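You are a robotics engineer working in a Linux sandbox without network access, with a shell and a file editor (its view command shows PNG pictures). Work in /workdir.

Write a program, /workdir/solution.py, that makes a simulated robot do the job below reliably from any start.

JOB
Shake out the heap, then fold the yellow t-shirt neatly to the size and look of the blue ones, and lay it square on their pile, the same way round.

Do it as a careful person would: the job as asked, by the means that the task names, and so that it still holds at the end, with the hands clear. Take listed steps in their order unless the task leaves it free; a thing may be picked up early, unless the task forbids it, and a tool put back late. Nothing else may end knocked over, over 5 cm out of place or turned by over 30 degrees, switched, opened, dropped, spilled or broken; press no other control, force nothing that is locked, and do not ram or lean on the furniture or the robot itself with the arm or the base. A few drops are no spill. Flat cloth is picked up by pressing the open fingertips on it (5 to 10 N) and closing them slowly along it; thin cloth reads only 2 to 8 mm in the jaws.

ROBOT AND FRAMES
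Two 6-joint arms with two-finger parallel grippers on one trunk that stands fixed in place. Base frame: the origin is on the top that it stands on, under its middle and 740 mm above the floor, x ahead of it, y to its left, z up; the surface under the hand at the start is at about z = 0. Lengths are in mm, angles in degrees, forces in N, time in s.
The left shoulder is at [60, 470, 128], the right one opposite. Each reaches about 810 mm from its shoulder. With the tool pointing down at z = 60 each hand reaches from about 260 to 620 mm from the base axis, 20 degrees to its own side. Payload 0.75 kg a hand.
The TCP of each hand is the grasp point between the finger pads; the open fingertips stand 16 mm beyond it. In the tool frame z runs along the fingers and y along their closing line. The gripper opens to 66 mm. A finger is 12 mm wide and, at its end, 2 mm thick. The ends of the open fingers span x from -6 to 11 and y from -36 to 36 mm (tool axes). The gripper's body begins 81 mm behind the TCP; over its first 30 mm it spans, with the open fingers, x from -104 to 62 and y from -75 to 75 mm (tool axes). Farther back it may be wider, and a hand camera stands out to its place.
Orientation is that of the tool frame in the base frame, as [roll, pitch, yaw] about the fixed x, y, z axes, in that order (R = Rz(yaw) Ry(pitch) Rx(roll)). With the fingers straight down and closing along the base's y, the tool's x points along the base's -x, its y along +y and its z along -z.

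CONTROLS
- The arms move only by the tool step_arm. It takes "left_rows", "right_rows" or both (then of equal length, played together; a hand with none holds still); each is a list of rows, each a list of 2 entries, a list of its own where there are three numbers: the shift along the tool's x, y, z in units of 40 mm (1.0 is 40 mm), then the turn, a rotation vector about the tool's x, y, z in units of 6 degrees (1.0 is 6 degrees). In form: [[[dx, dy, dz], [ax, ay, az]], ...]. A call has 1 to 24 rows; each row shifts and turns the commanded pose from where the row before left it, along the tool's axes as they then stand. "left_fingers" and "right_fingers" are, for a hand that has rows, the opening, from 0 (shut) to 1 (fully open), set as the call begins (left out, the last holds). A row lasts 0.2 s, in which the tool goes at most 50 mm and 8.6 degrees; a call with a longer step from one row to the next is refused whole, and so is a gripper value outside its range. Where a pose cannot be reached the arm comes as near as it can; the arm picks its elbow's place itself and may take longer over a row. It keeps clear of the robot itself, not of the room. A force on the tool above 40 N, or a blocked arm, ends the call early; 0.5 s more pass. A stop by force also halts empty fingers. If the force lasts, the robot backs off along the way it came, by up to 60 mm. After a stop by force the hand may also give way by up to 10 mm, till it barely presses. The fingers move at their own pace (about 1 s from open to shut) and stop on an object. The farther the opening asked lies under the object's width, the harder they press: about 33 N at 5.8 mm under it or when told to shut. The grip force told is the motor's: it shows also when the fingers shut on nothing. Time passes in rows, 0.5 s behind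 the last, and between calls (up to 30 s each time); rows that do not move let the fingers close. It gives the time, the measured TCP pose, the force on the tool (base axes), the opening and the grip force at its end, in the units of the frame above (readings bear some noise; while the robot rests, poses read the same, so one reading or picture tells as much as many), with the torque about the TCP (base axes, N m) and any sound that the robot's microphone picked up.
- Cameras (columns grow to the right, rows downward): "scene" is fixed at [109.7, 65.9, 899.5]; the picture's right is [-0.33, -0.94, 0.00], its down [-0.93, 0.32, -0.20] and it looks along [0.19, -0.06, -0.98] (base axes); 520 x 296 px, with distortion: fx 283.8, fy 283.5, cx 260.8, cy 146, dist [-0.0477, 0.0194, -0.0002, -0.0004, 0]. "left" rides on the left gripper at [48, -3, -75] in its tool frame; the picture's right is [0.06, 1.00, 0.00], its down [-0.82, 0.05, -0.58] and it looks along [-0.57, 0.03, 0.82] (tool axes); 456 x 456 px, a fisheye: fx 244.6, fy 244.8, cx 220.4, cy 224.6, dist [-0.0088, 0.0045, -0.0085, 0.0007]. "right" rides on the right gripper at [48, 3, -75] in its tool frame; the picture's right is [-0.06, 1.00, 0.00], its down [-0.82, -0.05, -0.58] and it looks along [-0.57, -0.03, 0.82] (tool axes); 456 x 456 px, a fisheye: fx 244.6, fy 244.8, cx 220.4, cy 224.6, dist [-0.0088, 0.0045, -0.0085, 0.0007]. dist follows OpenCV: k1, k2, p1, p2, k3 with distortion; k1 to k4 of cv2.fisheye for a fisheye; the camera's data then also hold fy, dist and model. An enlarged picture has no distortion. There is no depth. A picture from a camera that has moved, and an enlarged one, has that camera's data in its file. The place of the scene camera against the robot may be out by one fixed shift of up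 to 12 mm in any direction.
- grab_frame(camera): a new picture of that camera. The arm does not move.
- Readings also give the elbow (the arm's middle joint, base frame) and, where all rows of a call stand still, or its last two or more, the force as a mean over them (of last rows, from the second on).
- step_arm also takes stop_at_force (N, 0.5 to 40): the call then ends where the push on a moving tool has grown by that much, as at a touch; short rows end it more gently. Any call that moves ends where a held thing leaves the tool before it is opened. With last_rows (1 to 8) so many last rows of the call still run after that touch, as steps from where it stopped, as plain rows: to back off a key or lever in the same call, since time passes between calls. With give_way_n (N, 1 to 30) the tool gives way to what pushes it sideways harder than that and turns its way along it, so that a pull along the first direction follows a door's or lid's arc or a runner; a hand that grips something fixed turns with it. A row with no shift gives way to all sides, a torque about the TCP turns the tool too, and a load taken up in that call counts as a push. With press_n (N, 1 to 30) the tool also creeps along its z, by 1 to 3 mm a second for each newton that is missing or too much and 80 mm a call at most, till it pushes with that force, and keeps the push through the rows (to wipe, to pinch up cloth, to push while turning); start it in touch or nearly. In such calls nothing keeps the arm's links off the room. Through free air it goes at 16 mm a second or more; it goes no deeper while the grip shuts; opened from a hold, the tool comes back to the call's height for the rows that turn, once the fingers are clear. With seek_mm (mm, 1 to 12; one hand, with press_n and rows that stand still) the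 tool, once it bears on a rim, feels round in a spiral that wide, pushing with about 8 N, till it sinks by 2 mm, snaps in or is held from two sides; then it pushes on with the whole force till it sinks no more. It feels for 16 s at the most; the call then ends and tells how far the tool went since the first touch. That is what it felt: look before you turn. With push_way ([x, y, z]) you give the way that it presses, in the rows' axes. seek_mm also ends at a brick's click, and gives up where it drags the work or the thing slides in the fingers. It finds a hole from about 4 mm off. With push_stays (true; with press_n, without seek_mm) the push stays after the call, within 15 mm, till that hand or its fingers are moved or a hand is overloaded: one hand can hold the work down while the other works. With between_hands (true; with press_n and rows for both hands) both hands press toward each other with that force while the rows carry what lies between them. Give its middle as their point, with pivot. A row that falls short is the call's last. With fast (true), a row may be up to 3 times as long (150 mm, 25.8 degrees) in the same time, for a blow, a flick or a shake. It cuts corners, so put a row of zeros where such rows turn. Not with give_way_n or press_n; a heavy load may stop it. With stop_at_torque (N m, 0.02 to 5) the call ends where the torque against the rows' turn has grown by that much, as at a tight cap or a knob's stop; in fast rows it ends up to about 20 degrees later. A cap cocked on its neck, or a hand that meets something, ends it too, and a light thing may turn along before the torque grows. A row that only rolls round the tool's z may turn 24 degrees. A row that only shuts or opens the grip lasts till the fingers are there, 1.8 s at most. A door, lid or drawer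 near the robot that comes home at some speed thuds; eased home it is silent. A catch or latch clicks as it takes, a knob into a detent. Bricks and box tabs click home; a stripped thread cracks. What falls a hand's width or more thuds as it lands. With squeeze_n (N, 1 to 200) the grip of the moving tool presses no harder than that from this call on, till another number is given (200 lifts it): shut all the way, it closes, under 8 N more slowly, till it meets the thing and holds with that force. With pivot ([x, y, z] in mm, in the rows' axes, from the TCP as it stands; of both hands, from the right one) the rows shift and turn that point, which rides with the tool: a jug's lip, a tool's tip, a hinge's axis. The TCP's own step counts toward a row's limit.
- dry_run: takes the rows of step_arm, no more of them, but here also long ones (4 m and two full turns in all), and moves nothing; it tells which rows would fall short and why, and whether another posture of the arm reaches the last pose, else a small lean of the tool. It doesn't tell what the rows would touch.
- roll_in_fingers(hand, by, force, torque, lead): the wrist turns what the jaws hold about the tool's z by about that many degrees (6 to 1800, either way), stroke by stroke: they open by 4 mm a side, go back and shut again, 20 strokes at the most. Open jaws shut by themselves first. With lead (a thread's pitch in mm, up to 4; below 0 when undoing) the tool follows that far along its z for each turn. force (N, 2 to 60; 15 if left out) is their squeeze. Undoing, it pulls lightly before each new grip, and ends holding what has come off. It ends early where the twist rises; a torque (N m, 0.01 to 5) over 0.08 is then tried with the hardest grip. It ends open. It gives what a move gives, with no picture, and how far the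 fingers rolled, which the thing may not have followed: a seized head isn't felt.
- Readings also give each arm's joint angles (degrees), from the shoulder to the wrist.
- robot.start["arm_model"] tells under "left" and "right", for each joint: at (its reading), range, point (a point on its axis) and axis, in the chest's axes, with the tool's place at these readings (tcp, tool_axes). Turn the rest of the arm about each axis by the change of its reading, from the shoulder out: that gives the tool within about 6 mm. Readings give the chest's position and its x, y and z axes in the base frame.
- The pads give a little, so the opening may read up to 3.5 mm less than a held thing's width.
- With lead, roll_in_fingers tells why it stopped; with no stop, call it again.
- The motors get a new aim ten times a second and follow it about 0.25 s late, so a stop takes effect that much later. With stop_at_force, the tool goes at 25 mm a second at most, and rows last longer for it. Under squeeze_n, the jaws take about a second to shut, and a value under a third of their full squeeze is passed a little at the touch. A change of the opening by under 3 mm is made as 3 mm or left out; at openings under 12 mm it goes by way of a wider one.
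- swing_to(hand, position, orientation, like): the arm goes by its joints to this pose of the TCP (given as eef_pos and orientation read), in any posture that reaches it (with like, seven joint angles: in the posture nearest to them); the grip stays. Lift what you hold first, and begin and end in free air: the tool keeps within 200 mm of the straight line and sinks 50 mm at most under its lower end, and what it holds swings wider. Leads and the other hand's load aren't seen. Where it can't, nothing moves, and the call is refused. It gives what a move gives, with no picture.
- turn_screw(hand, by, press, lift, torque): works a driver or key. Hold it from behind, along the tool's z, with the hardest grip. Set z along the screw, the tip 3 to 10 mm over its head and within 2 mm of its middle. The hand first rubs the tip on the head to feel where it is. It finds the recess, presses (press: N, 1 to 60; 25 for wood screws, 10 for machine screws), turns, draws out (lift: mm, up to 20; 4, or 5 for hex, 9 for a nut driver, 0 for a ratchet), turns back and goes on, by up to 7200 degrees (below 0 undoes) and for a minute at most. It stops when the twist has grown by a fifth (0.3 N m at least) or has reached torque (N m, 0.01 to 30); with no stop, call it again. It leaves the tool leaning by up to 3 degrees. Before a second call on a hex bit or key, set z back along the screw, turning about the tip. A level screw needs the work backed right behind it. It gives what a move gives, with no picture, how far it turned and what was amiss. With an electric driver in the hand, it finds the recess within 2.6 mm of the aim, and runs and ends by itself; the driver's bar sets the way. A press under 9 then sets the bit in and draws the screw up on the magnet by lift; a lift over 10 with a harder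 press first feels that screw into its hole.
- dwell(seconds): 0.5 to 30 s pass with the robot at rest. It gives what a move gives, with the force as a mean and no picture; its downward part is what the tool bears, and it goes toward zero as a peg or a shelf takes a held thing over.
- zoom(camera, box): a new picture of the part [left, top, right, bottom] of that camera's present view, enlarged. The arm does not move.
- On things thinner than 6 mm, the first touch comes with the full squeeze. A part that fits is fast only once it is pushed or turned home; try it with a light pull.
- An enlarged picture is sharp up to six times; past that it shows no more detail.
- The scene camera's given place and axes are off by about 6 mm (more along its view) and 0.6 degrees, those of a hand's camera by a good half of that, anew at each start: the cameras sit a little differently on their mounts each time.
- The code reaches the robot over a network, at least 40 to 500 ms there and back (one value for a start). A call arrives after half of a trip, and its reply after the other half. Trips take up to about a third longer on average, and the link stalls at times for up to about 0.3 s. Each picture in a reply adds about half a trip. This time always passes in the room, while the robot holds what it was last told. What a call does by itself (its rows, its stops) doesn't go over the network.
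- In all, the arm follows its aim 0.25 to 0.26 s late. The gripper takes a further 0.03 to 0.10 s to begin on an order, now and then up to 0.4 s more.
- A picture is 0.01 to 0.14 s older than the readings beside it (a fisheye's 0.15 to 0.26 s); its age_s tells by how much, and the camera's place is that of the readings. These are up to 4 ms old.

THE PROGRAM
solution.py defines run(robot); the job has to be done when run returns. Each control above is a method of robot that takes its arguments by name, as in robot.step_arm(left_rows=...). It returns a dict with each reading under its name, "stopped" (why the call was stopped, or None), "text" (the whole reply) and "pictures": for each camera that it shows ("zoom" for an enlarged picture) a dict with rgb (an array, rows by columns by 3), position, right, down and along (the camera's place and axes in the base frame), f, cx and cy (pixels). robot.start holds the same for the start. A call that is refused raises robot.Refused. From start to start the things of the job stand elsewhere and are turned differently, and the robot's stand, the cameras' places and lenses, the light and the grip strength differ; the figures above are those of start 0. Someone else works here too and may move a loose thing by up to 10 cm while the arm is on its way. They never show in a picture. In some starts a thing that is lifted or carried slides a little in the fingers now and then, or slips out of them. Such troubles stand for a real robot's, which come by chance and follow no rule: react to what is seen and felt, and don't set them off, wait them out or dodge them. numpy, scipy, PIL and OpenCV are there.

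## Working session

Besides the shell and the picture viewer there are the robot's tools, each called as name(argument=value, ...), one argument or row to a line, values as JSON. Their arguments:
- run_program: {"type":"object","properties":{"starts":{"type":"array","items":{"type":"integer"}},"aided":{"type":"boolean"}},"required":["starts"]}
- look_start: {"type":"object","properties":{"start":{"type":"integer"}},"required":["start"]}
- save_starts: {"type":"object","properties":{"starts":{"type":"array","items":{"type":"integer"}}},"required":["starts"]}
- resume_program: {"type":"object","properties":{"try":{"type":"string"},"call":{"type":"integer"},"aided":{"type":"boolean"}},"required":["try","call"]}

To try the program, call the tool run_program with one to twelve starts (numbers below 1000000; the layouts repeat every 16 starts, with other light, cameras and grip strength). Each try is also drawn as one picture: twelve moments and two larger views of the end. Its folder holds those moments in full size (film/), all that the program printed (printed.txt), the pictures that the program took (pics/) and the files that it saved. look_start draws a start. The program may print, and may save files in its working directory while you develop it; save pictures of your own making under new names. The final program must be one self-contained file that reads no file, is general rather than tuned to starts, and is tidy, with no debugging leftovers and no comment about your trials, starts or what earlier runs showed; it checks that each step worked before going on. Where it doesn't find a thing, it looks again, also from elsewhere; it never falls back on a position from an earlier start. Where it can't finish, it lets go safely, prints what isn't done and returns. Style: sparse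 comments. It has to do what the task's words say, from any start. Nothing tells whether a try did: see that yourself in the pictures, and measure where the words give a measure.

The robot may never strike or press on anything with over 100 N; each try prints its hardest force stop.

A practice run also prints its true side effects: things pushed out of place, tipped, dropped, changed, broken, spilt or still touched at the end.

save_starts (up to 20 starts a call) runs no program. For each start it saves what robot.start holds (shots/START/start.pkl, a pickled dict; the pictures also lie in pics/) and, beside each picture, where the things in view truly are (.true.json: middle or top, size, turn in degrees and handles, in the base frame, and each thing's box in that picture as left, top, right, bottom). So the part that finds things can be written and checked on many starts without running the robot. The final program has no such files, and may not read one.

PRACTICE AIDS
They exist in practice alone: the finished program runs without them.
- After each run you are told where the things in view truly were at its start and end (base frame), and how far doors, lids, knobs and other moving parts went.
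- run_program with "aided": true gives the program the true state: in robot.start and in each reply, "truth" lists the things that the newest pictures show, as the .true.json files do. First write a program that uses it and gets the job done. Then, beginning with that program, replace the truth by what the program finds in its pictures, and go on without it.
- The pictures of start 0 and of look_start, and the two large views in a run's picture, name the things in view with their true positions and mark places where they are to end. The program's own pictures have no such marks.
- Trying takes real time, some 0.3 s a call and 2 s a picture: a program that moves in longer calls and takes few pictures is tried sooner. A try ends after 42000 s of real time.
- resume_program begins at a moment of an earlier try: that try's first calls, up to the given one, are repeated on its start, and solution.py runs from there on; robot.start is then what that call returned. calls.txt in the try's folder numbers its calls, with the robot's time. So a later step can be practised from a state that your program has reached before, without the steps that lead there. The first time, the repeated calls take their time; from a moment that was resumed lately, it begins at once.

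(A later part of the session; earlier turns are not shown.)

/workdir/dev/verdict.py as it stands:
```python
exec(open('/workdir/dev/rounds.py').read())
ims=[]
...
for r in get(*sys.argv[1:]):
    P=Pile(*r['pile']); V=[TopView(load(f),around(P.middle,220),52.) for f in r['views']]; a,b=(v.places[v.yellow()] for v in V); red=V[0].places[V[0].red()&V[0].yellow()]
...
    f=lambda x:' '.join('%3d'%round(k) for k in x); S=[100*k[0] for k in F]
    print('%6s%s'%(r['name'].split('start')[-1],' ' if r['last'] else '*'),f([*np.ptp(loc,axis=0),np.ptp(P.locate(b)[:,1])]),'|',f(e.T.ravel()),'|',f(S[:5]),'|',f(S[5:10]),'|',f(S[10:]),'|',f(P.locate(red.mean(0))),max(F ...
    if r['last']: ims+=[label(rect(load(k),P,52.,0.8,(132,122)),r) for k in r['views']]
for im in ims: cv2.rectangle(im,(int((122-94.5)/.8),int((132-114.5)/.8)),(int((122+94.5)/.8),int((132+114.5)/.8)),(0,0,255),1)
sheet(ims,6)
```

```bash
cd /workdir && cmp solution.py final_v14.py && echo same && python3 dev/verdict.py 60
```

```text
same
start      L   W  W2 | back front right left | size sq flare ledge bulge | edges askew collar hem print | size2 sq2 flare2 ledge2 bulge2 | printxy
   256  226 187 186 |   0  -3   1   0 |  14  43  38   0  10 |  15   3  19  57  43 |  23  44  42   0  10 |   1   6 
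   257  223 194 194 |   8   2   0   5 |  29  56  68   0  21 |  39  56  67  68  37 |  24  51  72   0  11 |   8   9 
   258  223 206 209 |  -2  -8  -7  10 |  76  52  56   0  12 |  47  12  38  52  42 |  90  55  67   0  29 |   2  -6 
   259  234 191 187 |  -4   0   5   6 |  22  75  82   0  29 |  30  38  19   7  44 |   7  71  70   0  29 |   3   8 
   260  227 195 195 |  -4  -6  -6   0 |  25  64  79   0  15 |  27  22  29  50  64 |  26  60  72   0  22 |  -3  10 
   261* 229 195 196 |   3   3   3   9 |  26  51  51  96  38 |  42  25  48  37  86 |  33  55  64 111  28 |   6  23 a lower layer shows
   261  226 189 191 |   7   5   6   6 |  12  46  55   0  16 |  34  25  19  44  60 |  16  48  62   0   9 |   9  17 
   263  228 190 193 |   4   3  -2  -1 |   7  44  30   0  19 |  18  43  19  55  25 |  20  45  37   0  13 |   8   6 
   264  223 200 202 |   4  -2  -3   8 |  50  58  71   0  19 |  38  38   0  43  34 |  59  60  56   0  12 |   9   9 
   265  223 174 174 |   8   1   8  -7 |  67  52  59   0  12 |  38  15   0  56  38 |  68  55  63   0   9 |   6   9 
   266* 230 218 218 |   2   3  -3  26 | 130  68 112   0  23 | 123  43  57  33  22 | 131  68  88  59  19 |   7   4 its size is off
   266* 232 209 207 |   4   7   5  26 |  93  70 101   0  16 | 122  55  67  37  22 |  80  75 100   0  13 |   7   4 its edges are off the pile's
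   266* 224 212 212 |  -3  -8  -9  14 | 104  72 116   0  28 |  65  26  76  50  58 | 104  76 103   0  24 |  -3  -5 a side flares out
   266  230 196 198 |   5   7   7  14 |  33  68  79   0  19 |  69  48  10  12  28 |  41  71  78  67  41 |  17   6 
   269* 229 196 200 | -17 -17   5  12 |  34  72  76   0  27 |  81  57   0  14  94 |  50  78  76   0  32 | -14   1 
   269* 234 206 206 |  -9  -4  10  28 |  78  90 121   0  27 | 132 102  38  23  68 |  78  85 120   0  15 |  -1  13 its edges are off the pile's
   269  224 180 182 |   3  -3  14   5 |  41  55  69   0  20 |  68  50  29   8  31 |  33  58  73   0  23 |   7   7 
   271  234 195 199 |  -1   3   6  11 |  27  62  53   0  29 |  54   9  19  -7  29 |  45  64  49   0  33 |   8   7 
```

```bash
cd /workdir && python3 dev/last.py 60; cat dev/verdict.py; cat dev/last.py
```

```text
exec(open('/workdir/dev/rounds.py').read())
ims=[]
print('start      L   W  W2 | back front right left | size sq flare ledge bulge | edges askew collar hem print | size2 sq2 flare2 ledge2 bulge2 | printxy')
for r in get(*sys.argv[1:]):
    P=Pile(*r['pile']); V=[TopView(load(f),around(P.middle,220),52.) for f in r['views']]; a,b=(v.places[v.yellow()] for v in V); red=V[0].places[V[0].red()&V[0].yellow()]
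    F=shape_flaws(V[0],P)+lay_flaws(V[0],P)+shape_flaws(V[1],P); loc=P.locate(a); e=np.array([loc.min(0),loc.max(0)])-NEAT_BOUNDS
    f=lambda x:' '.join('%3d'%round(k) for k in x); S=[100*k[0] for k in F]
    print('%6s%s'%(r['name'].split('start')[-1],' ' if r['last'] else '*'),f([*np.ptp(loc,axis=0),np.ptp(P.locate(b)[:,1])]),'|',f(e.T.ravel()),'|',f(S[:5]),'|',f(S[5:10]),'|',f(S[10:]),'|',f(P.locate(red.mean(0))),max(F)[1] if max(F)[0]>.945 else '')
    if r['last']: ims+=[label(rect(load(k),P,52.,0.8,(132,122)),r) for k in r['views']]
for im in ims: cv2.rectangle(im,(int((122-94.5)/.8),int((132-114.5)/.8)),(int((122+94.5)/.8),int((132+114.5)/.8)),(0,0,255),1)
sheet(ims,6)
import sys,glob,cv2,numpy as np
ims=[]
for d in sorted(glob.glob('/workdir/runs/%03d_*'%int(sys.argv[1])),key=lambda d:int(d.split('start')[-1])):
    im=cv2.imread(sorted(glob.glob(d+'/film/*.png'))[-1]); h=cv2.cvtColor(im,cv2.COLOR_BGR2HSV); y=(h[...,0]>13)&(h[...,0]<32)&(h[...,1]>130)
    r,c=np.median(np.argwhere(y),0).astype(int); im=np.pad(im,((90,90),(90,90),(0,0)))[r+5:r+175,c-5:c+185]
    im=cv2.resize(im,None,fx=2.5,fy=2.5,interpolation=cv2.INTER_CUBIC); cv2.putText(im,d.split('start')[-1],(3,415),0,0.7,(0,0,255),2); ims.append(im)
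while len(ims)%4: ims.append(ims[0]*0)
cv2.imwrite('/workdir/tmp/m.png',np.vstack([np.hstack(ims[i:i+4]) for i in range(0,len(ims),4)]))
```

View /workdir/tmp/n.png

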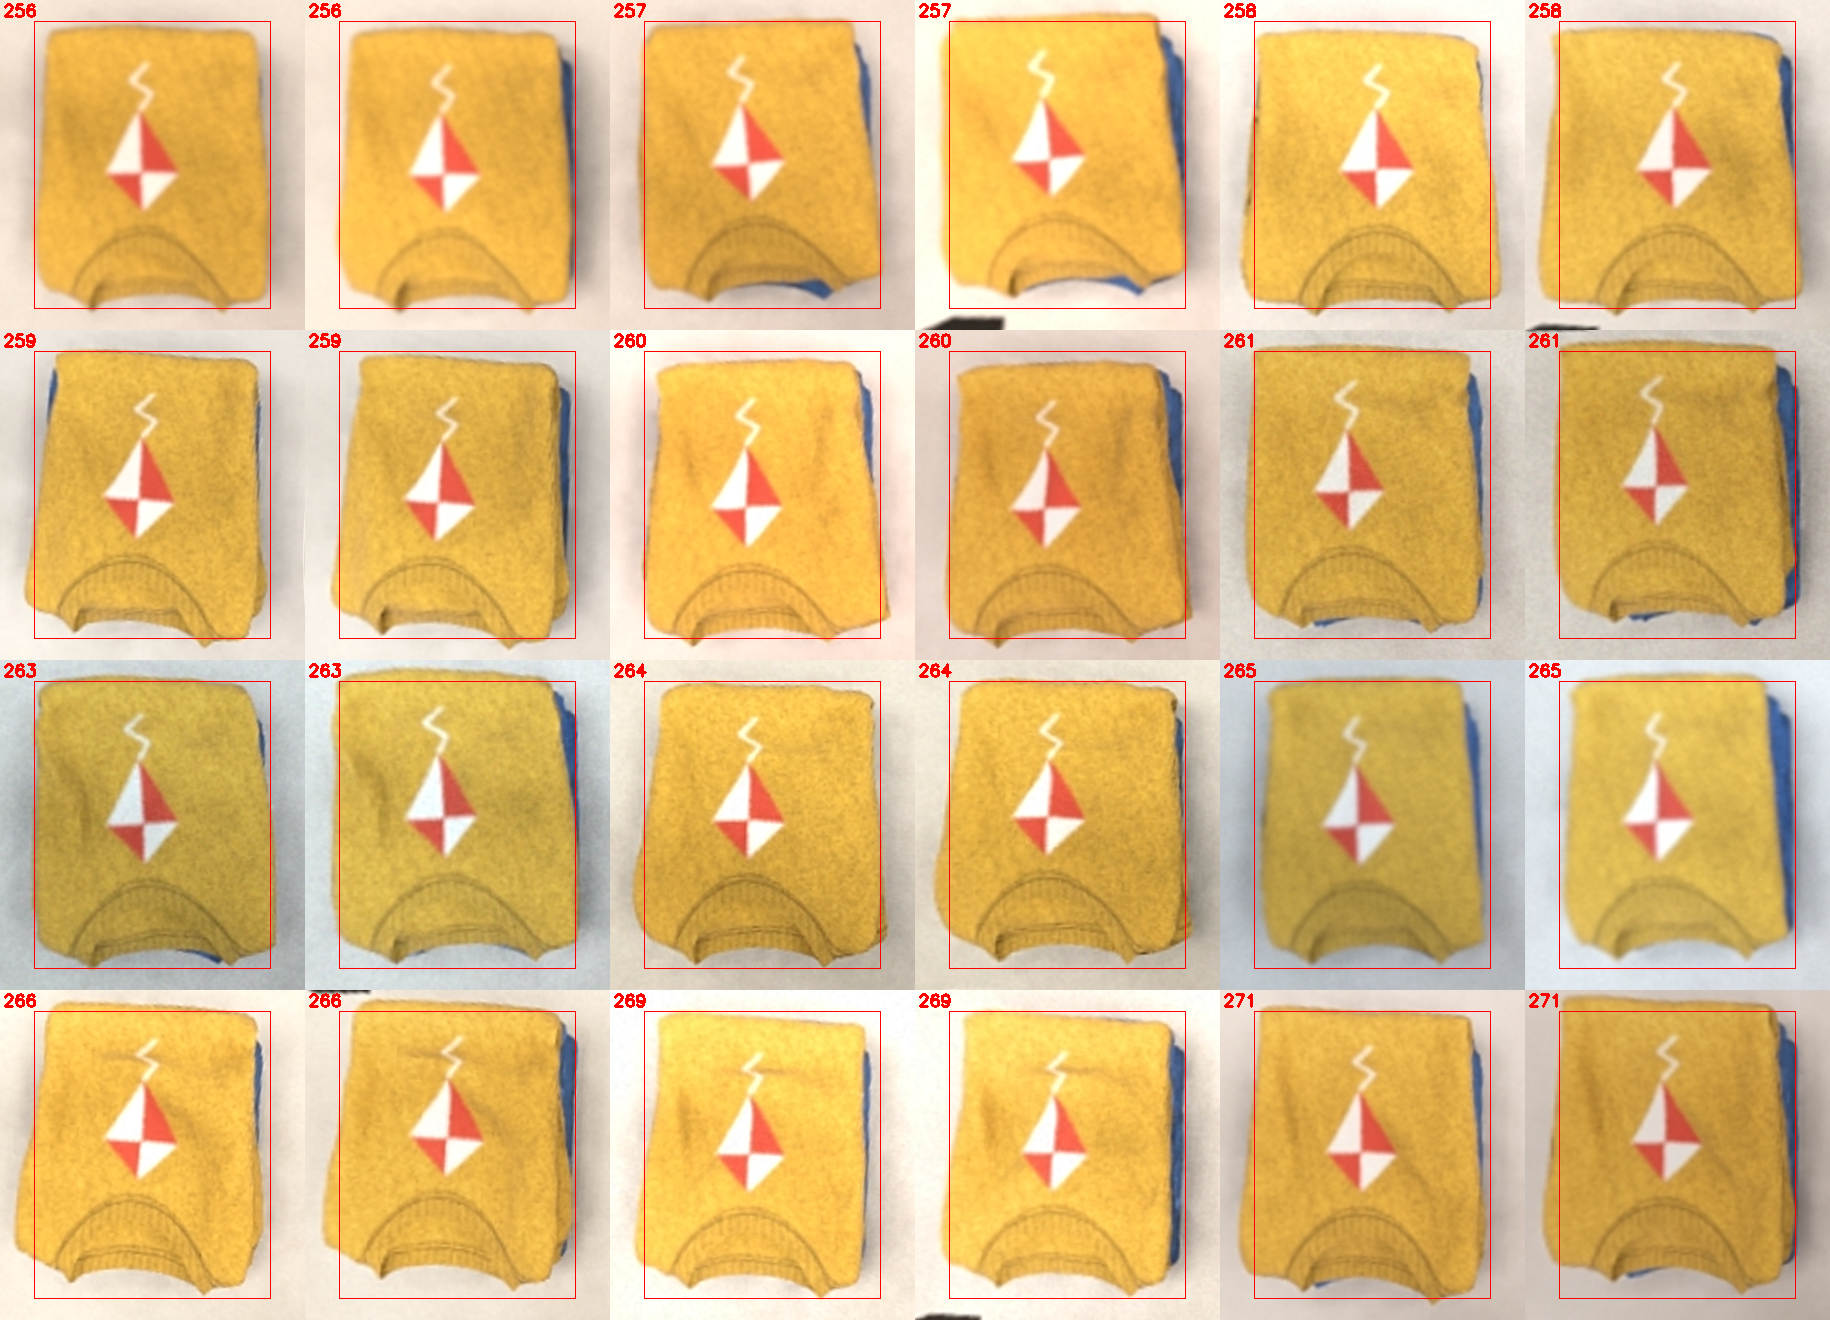

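View /workdir/tmp/m.png

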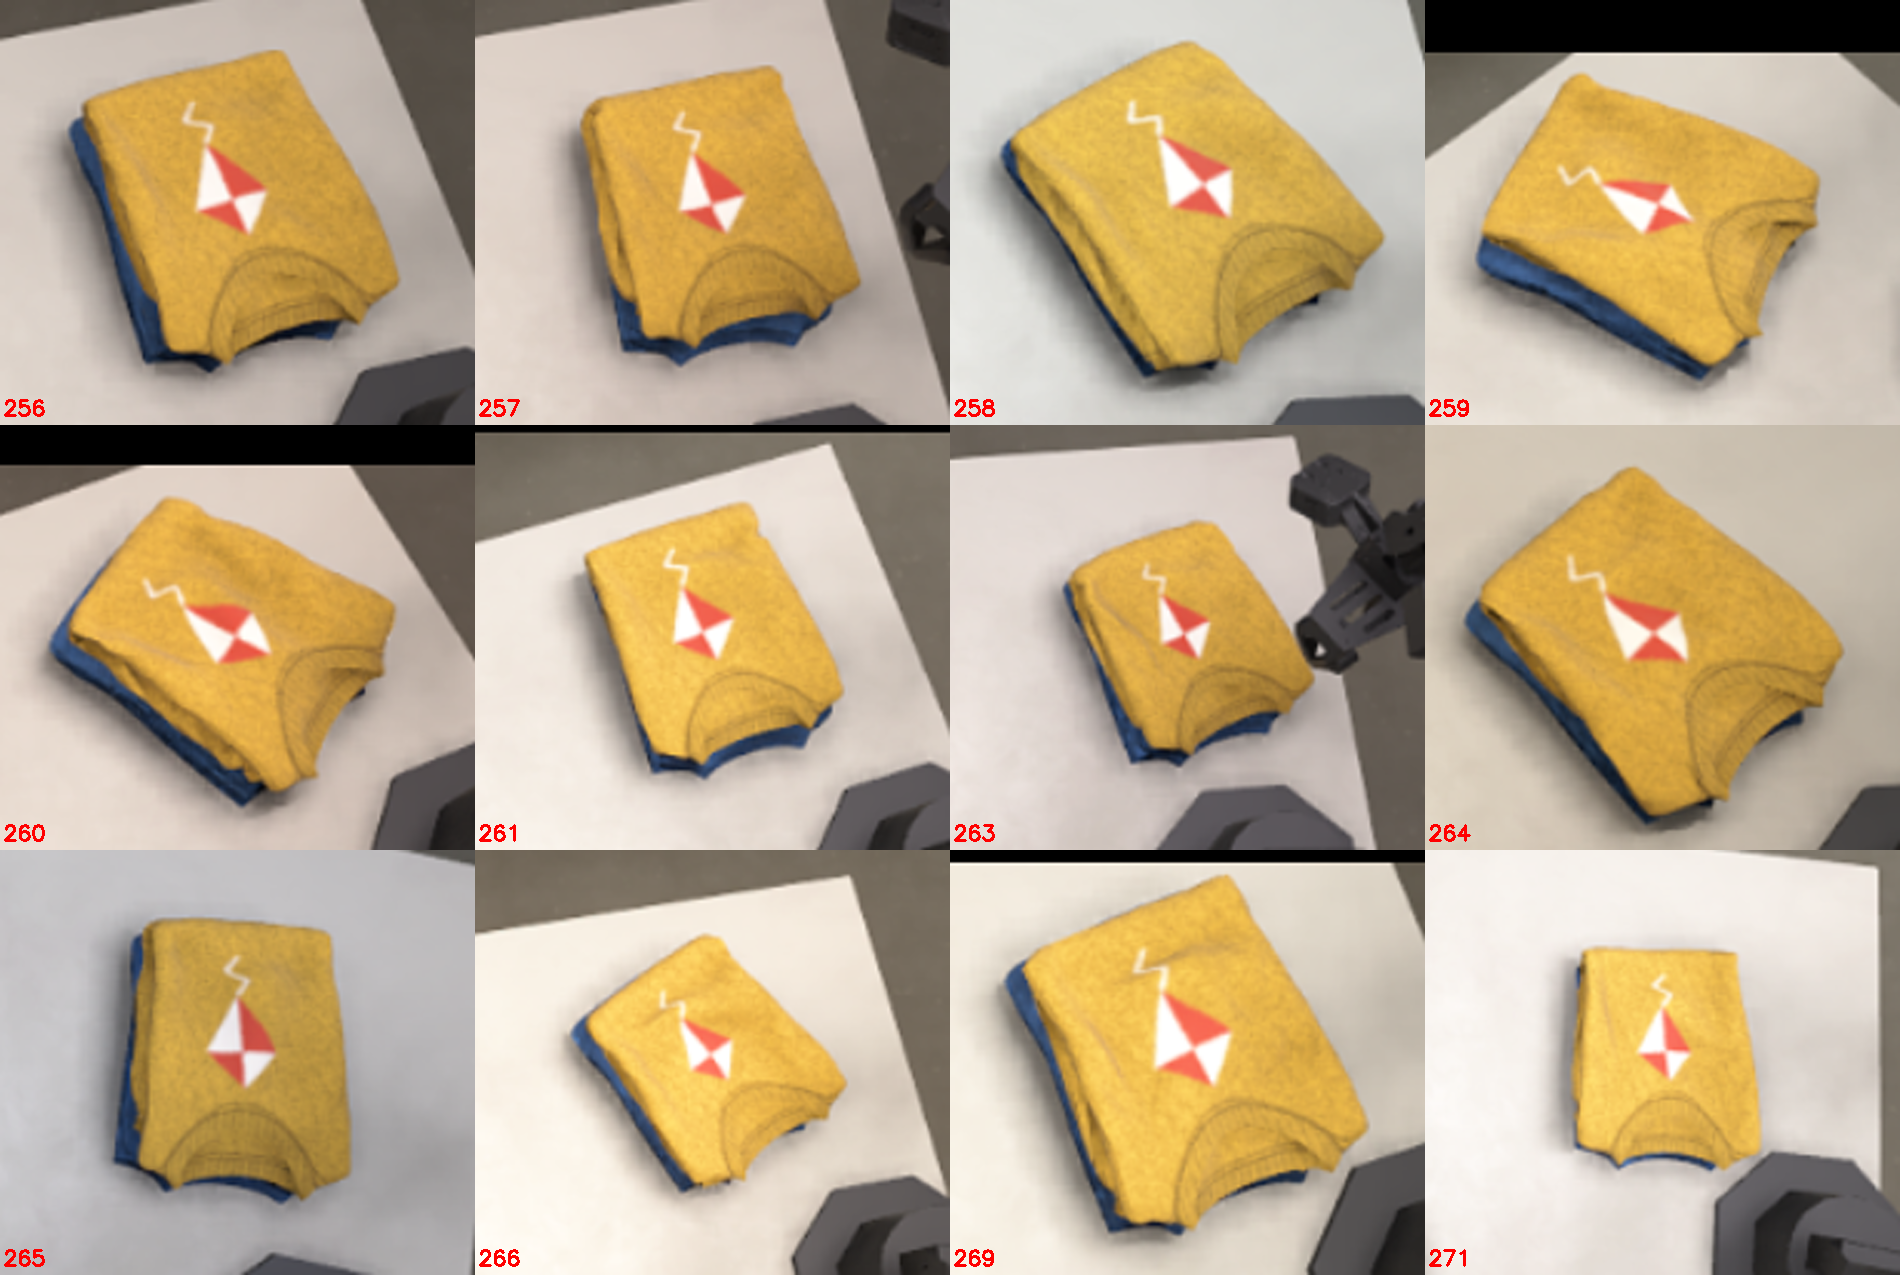

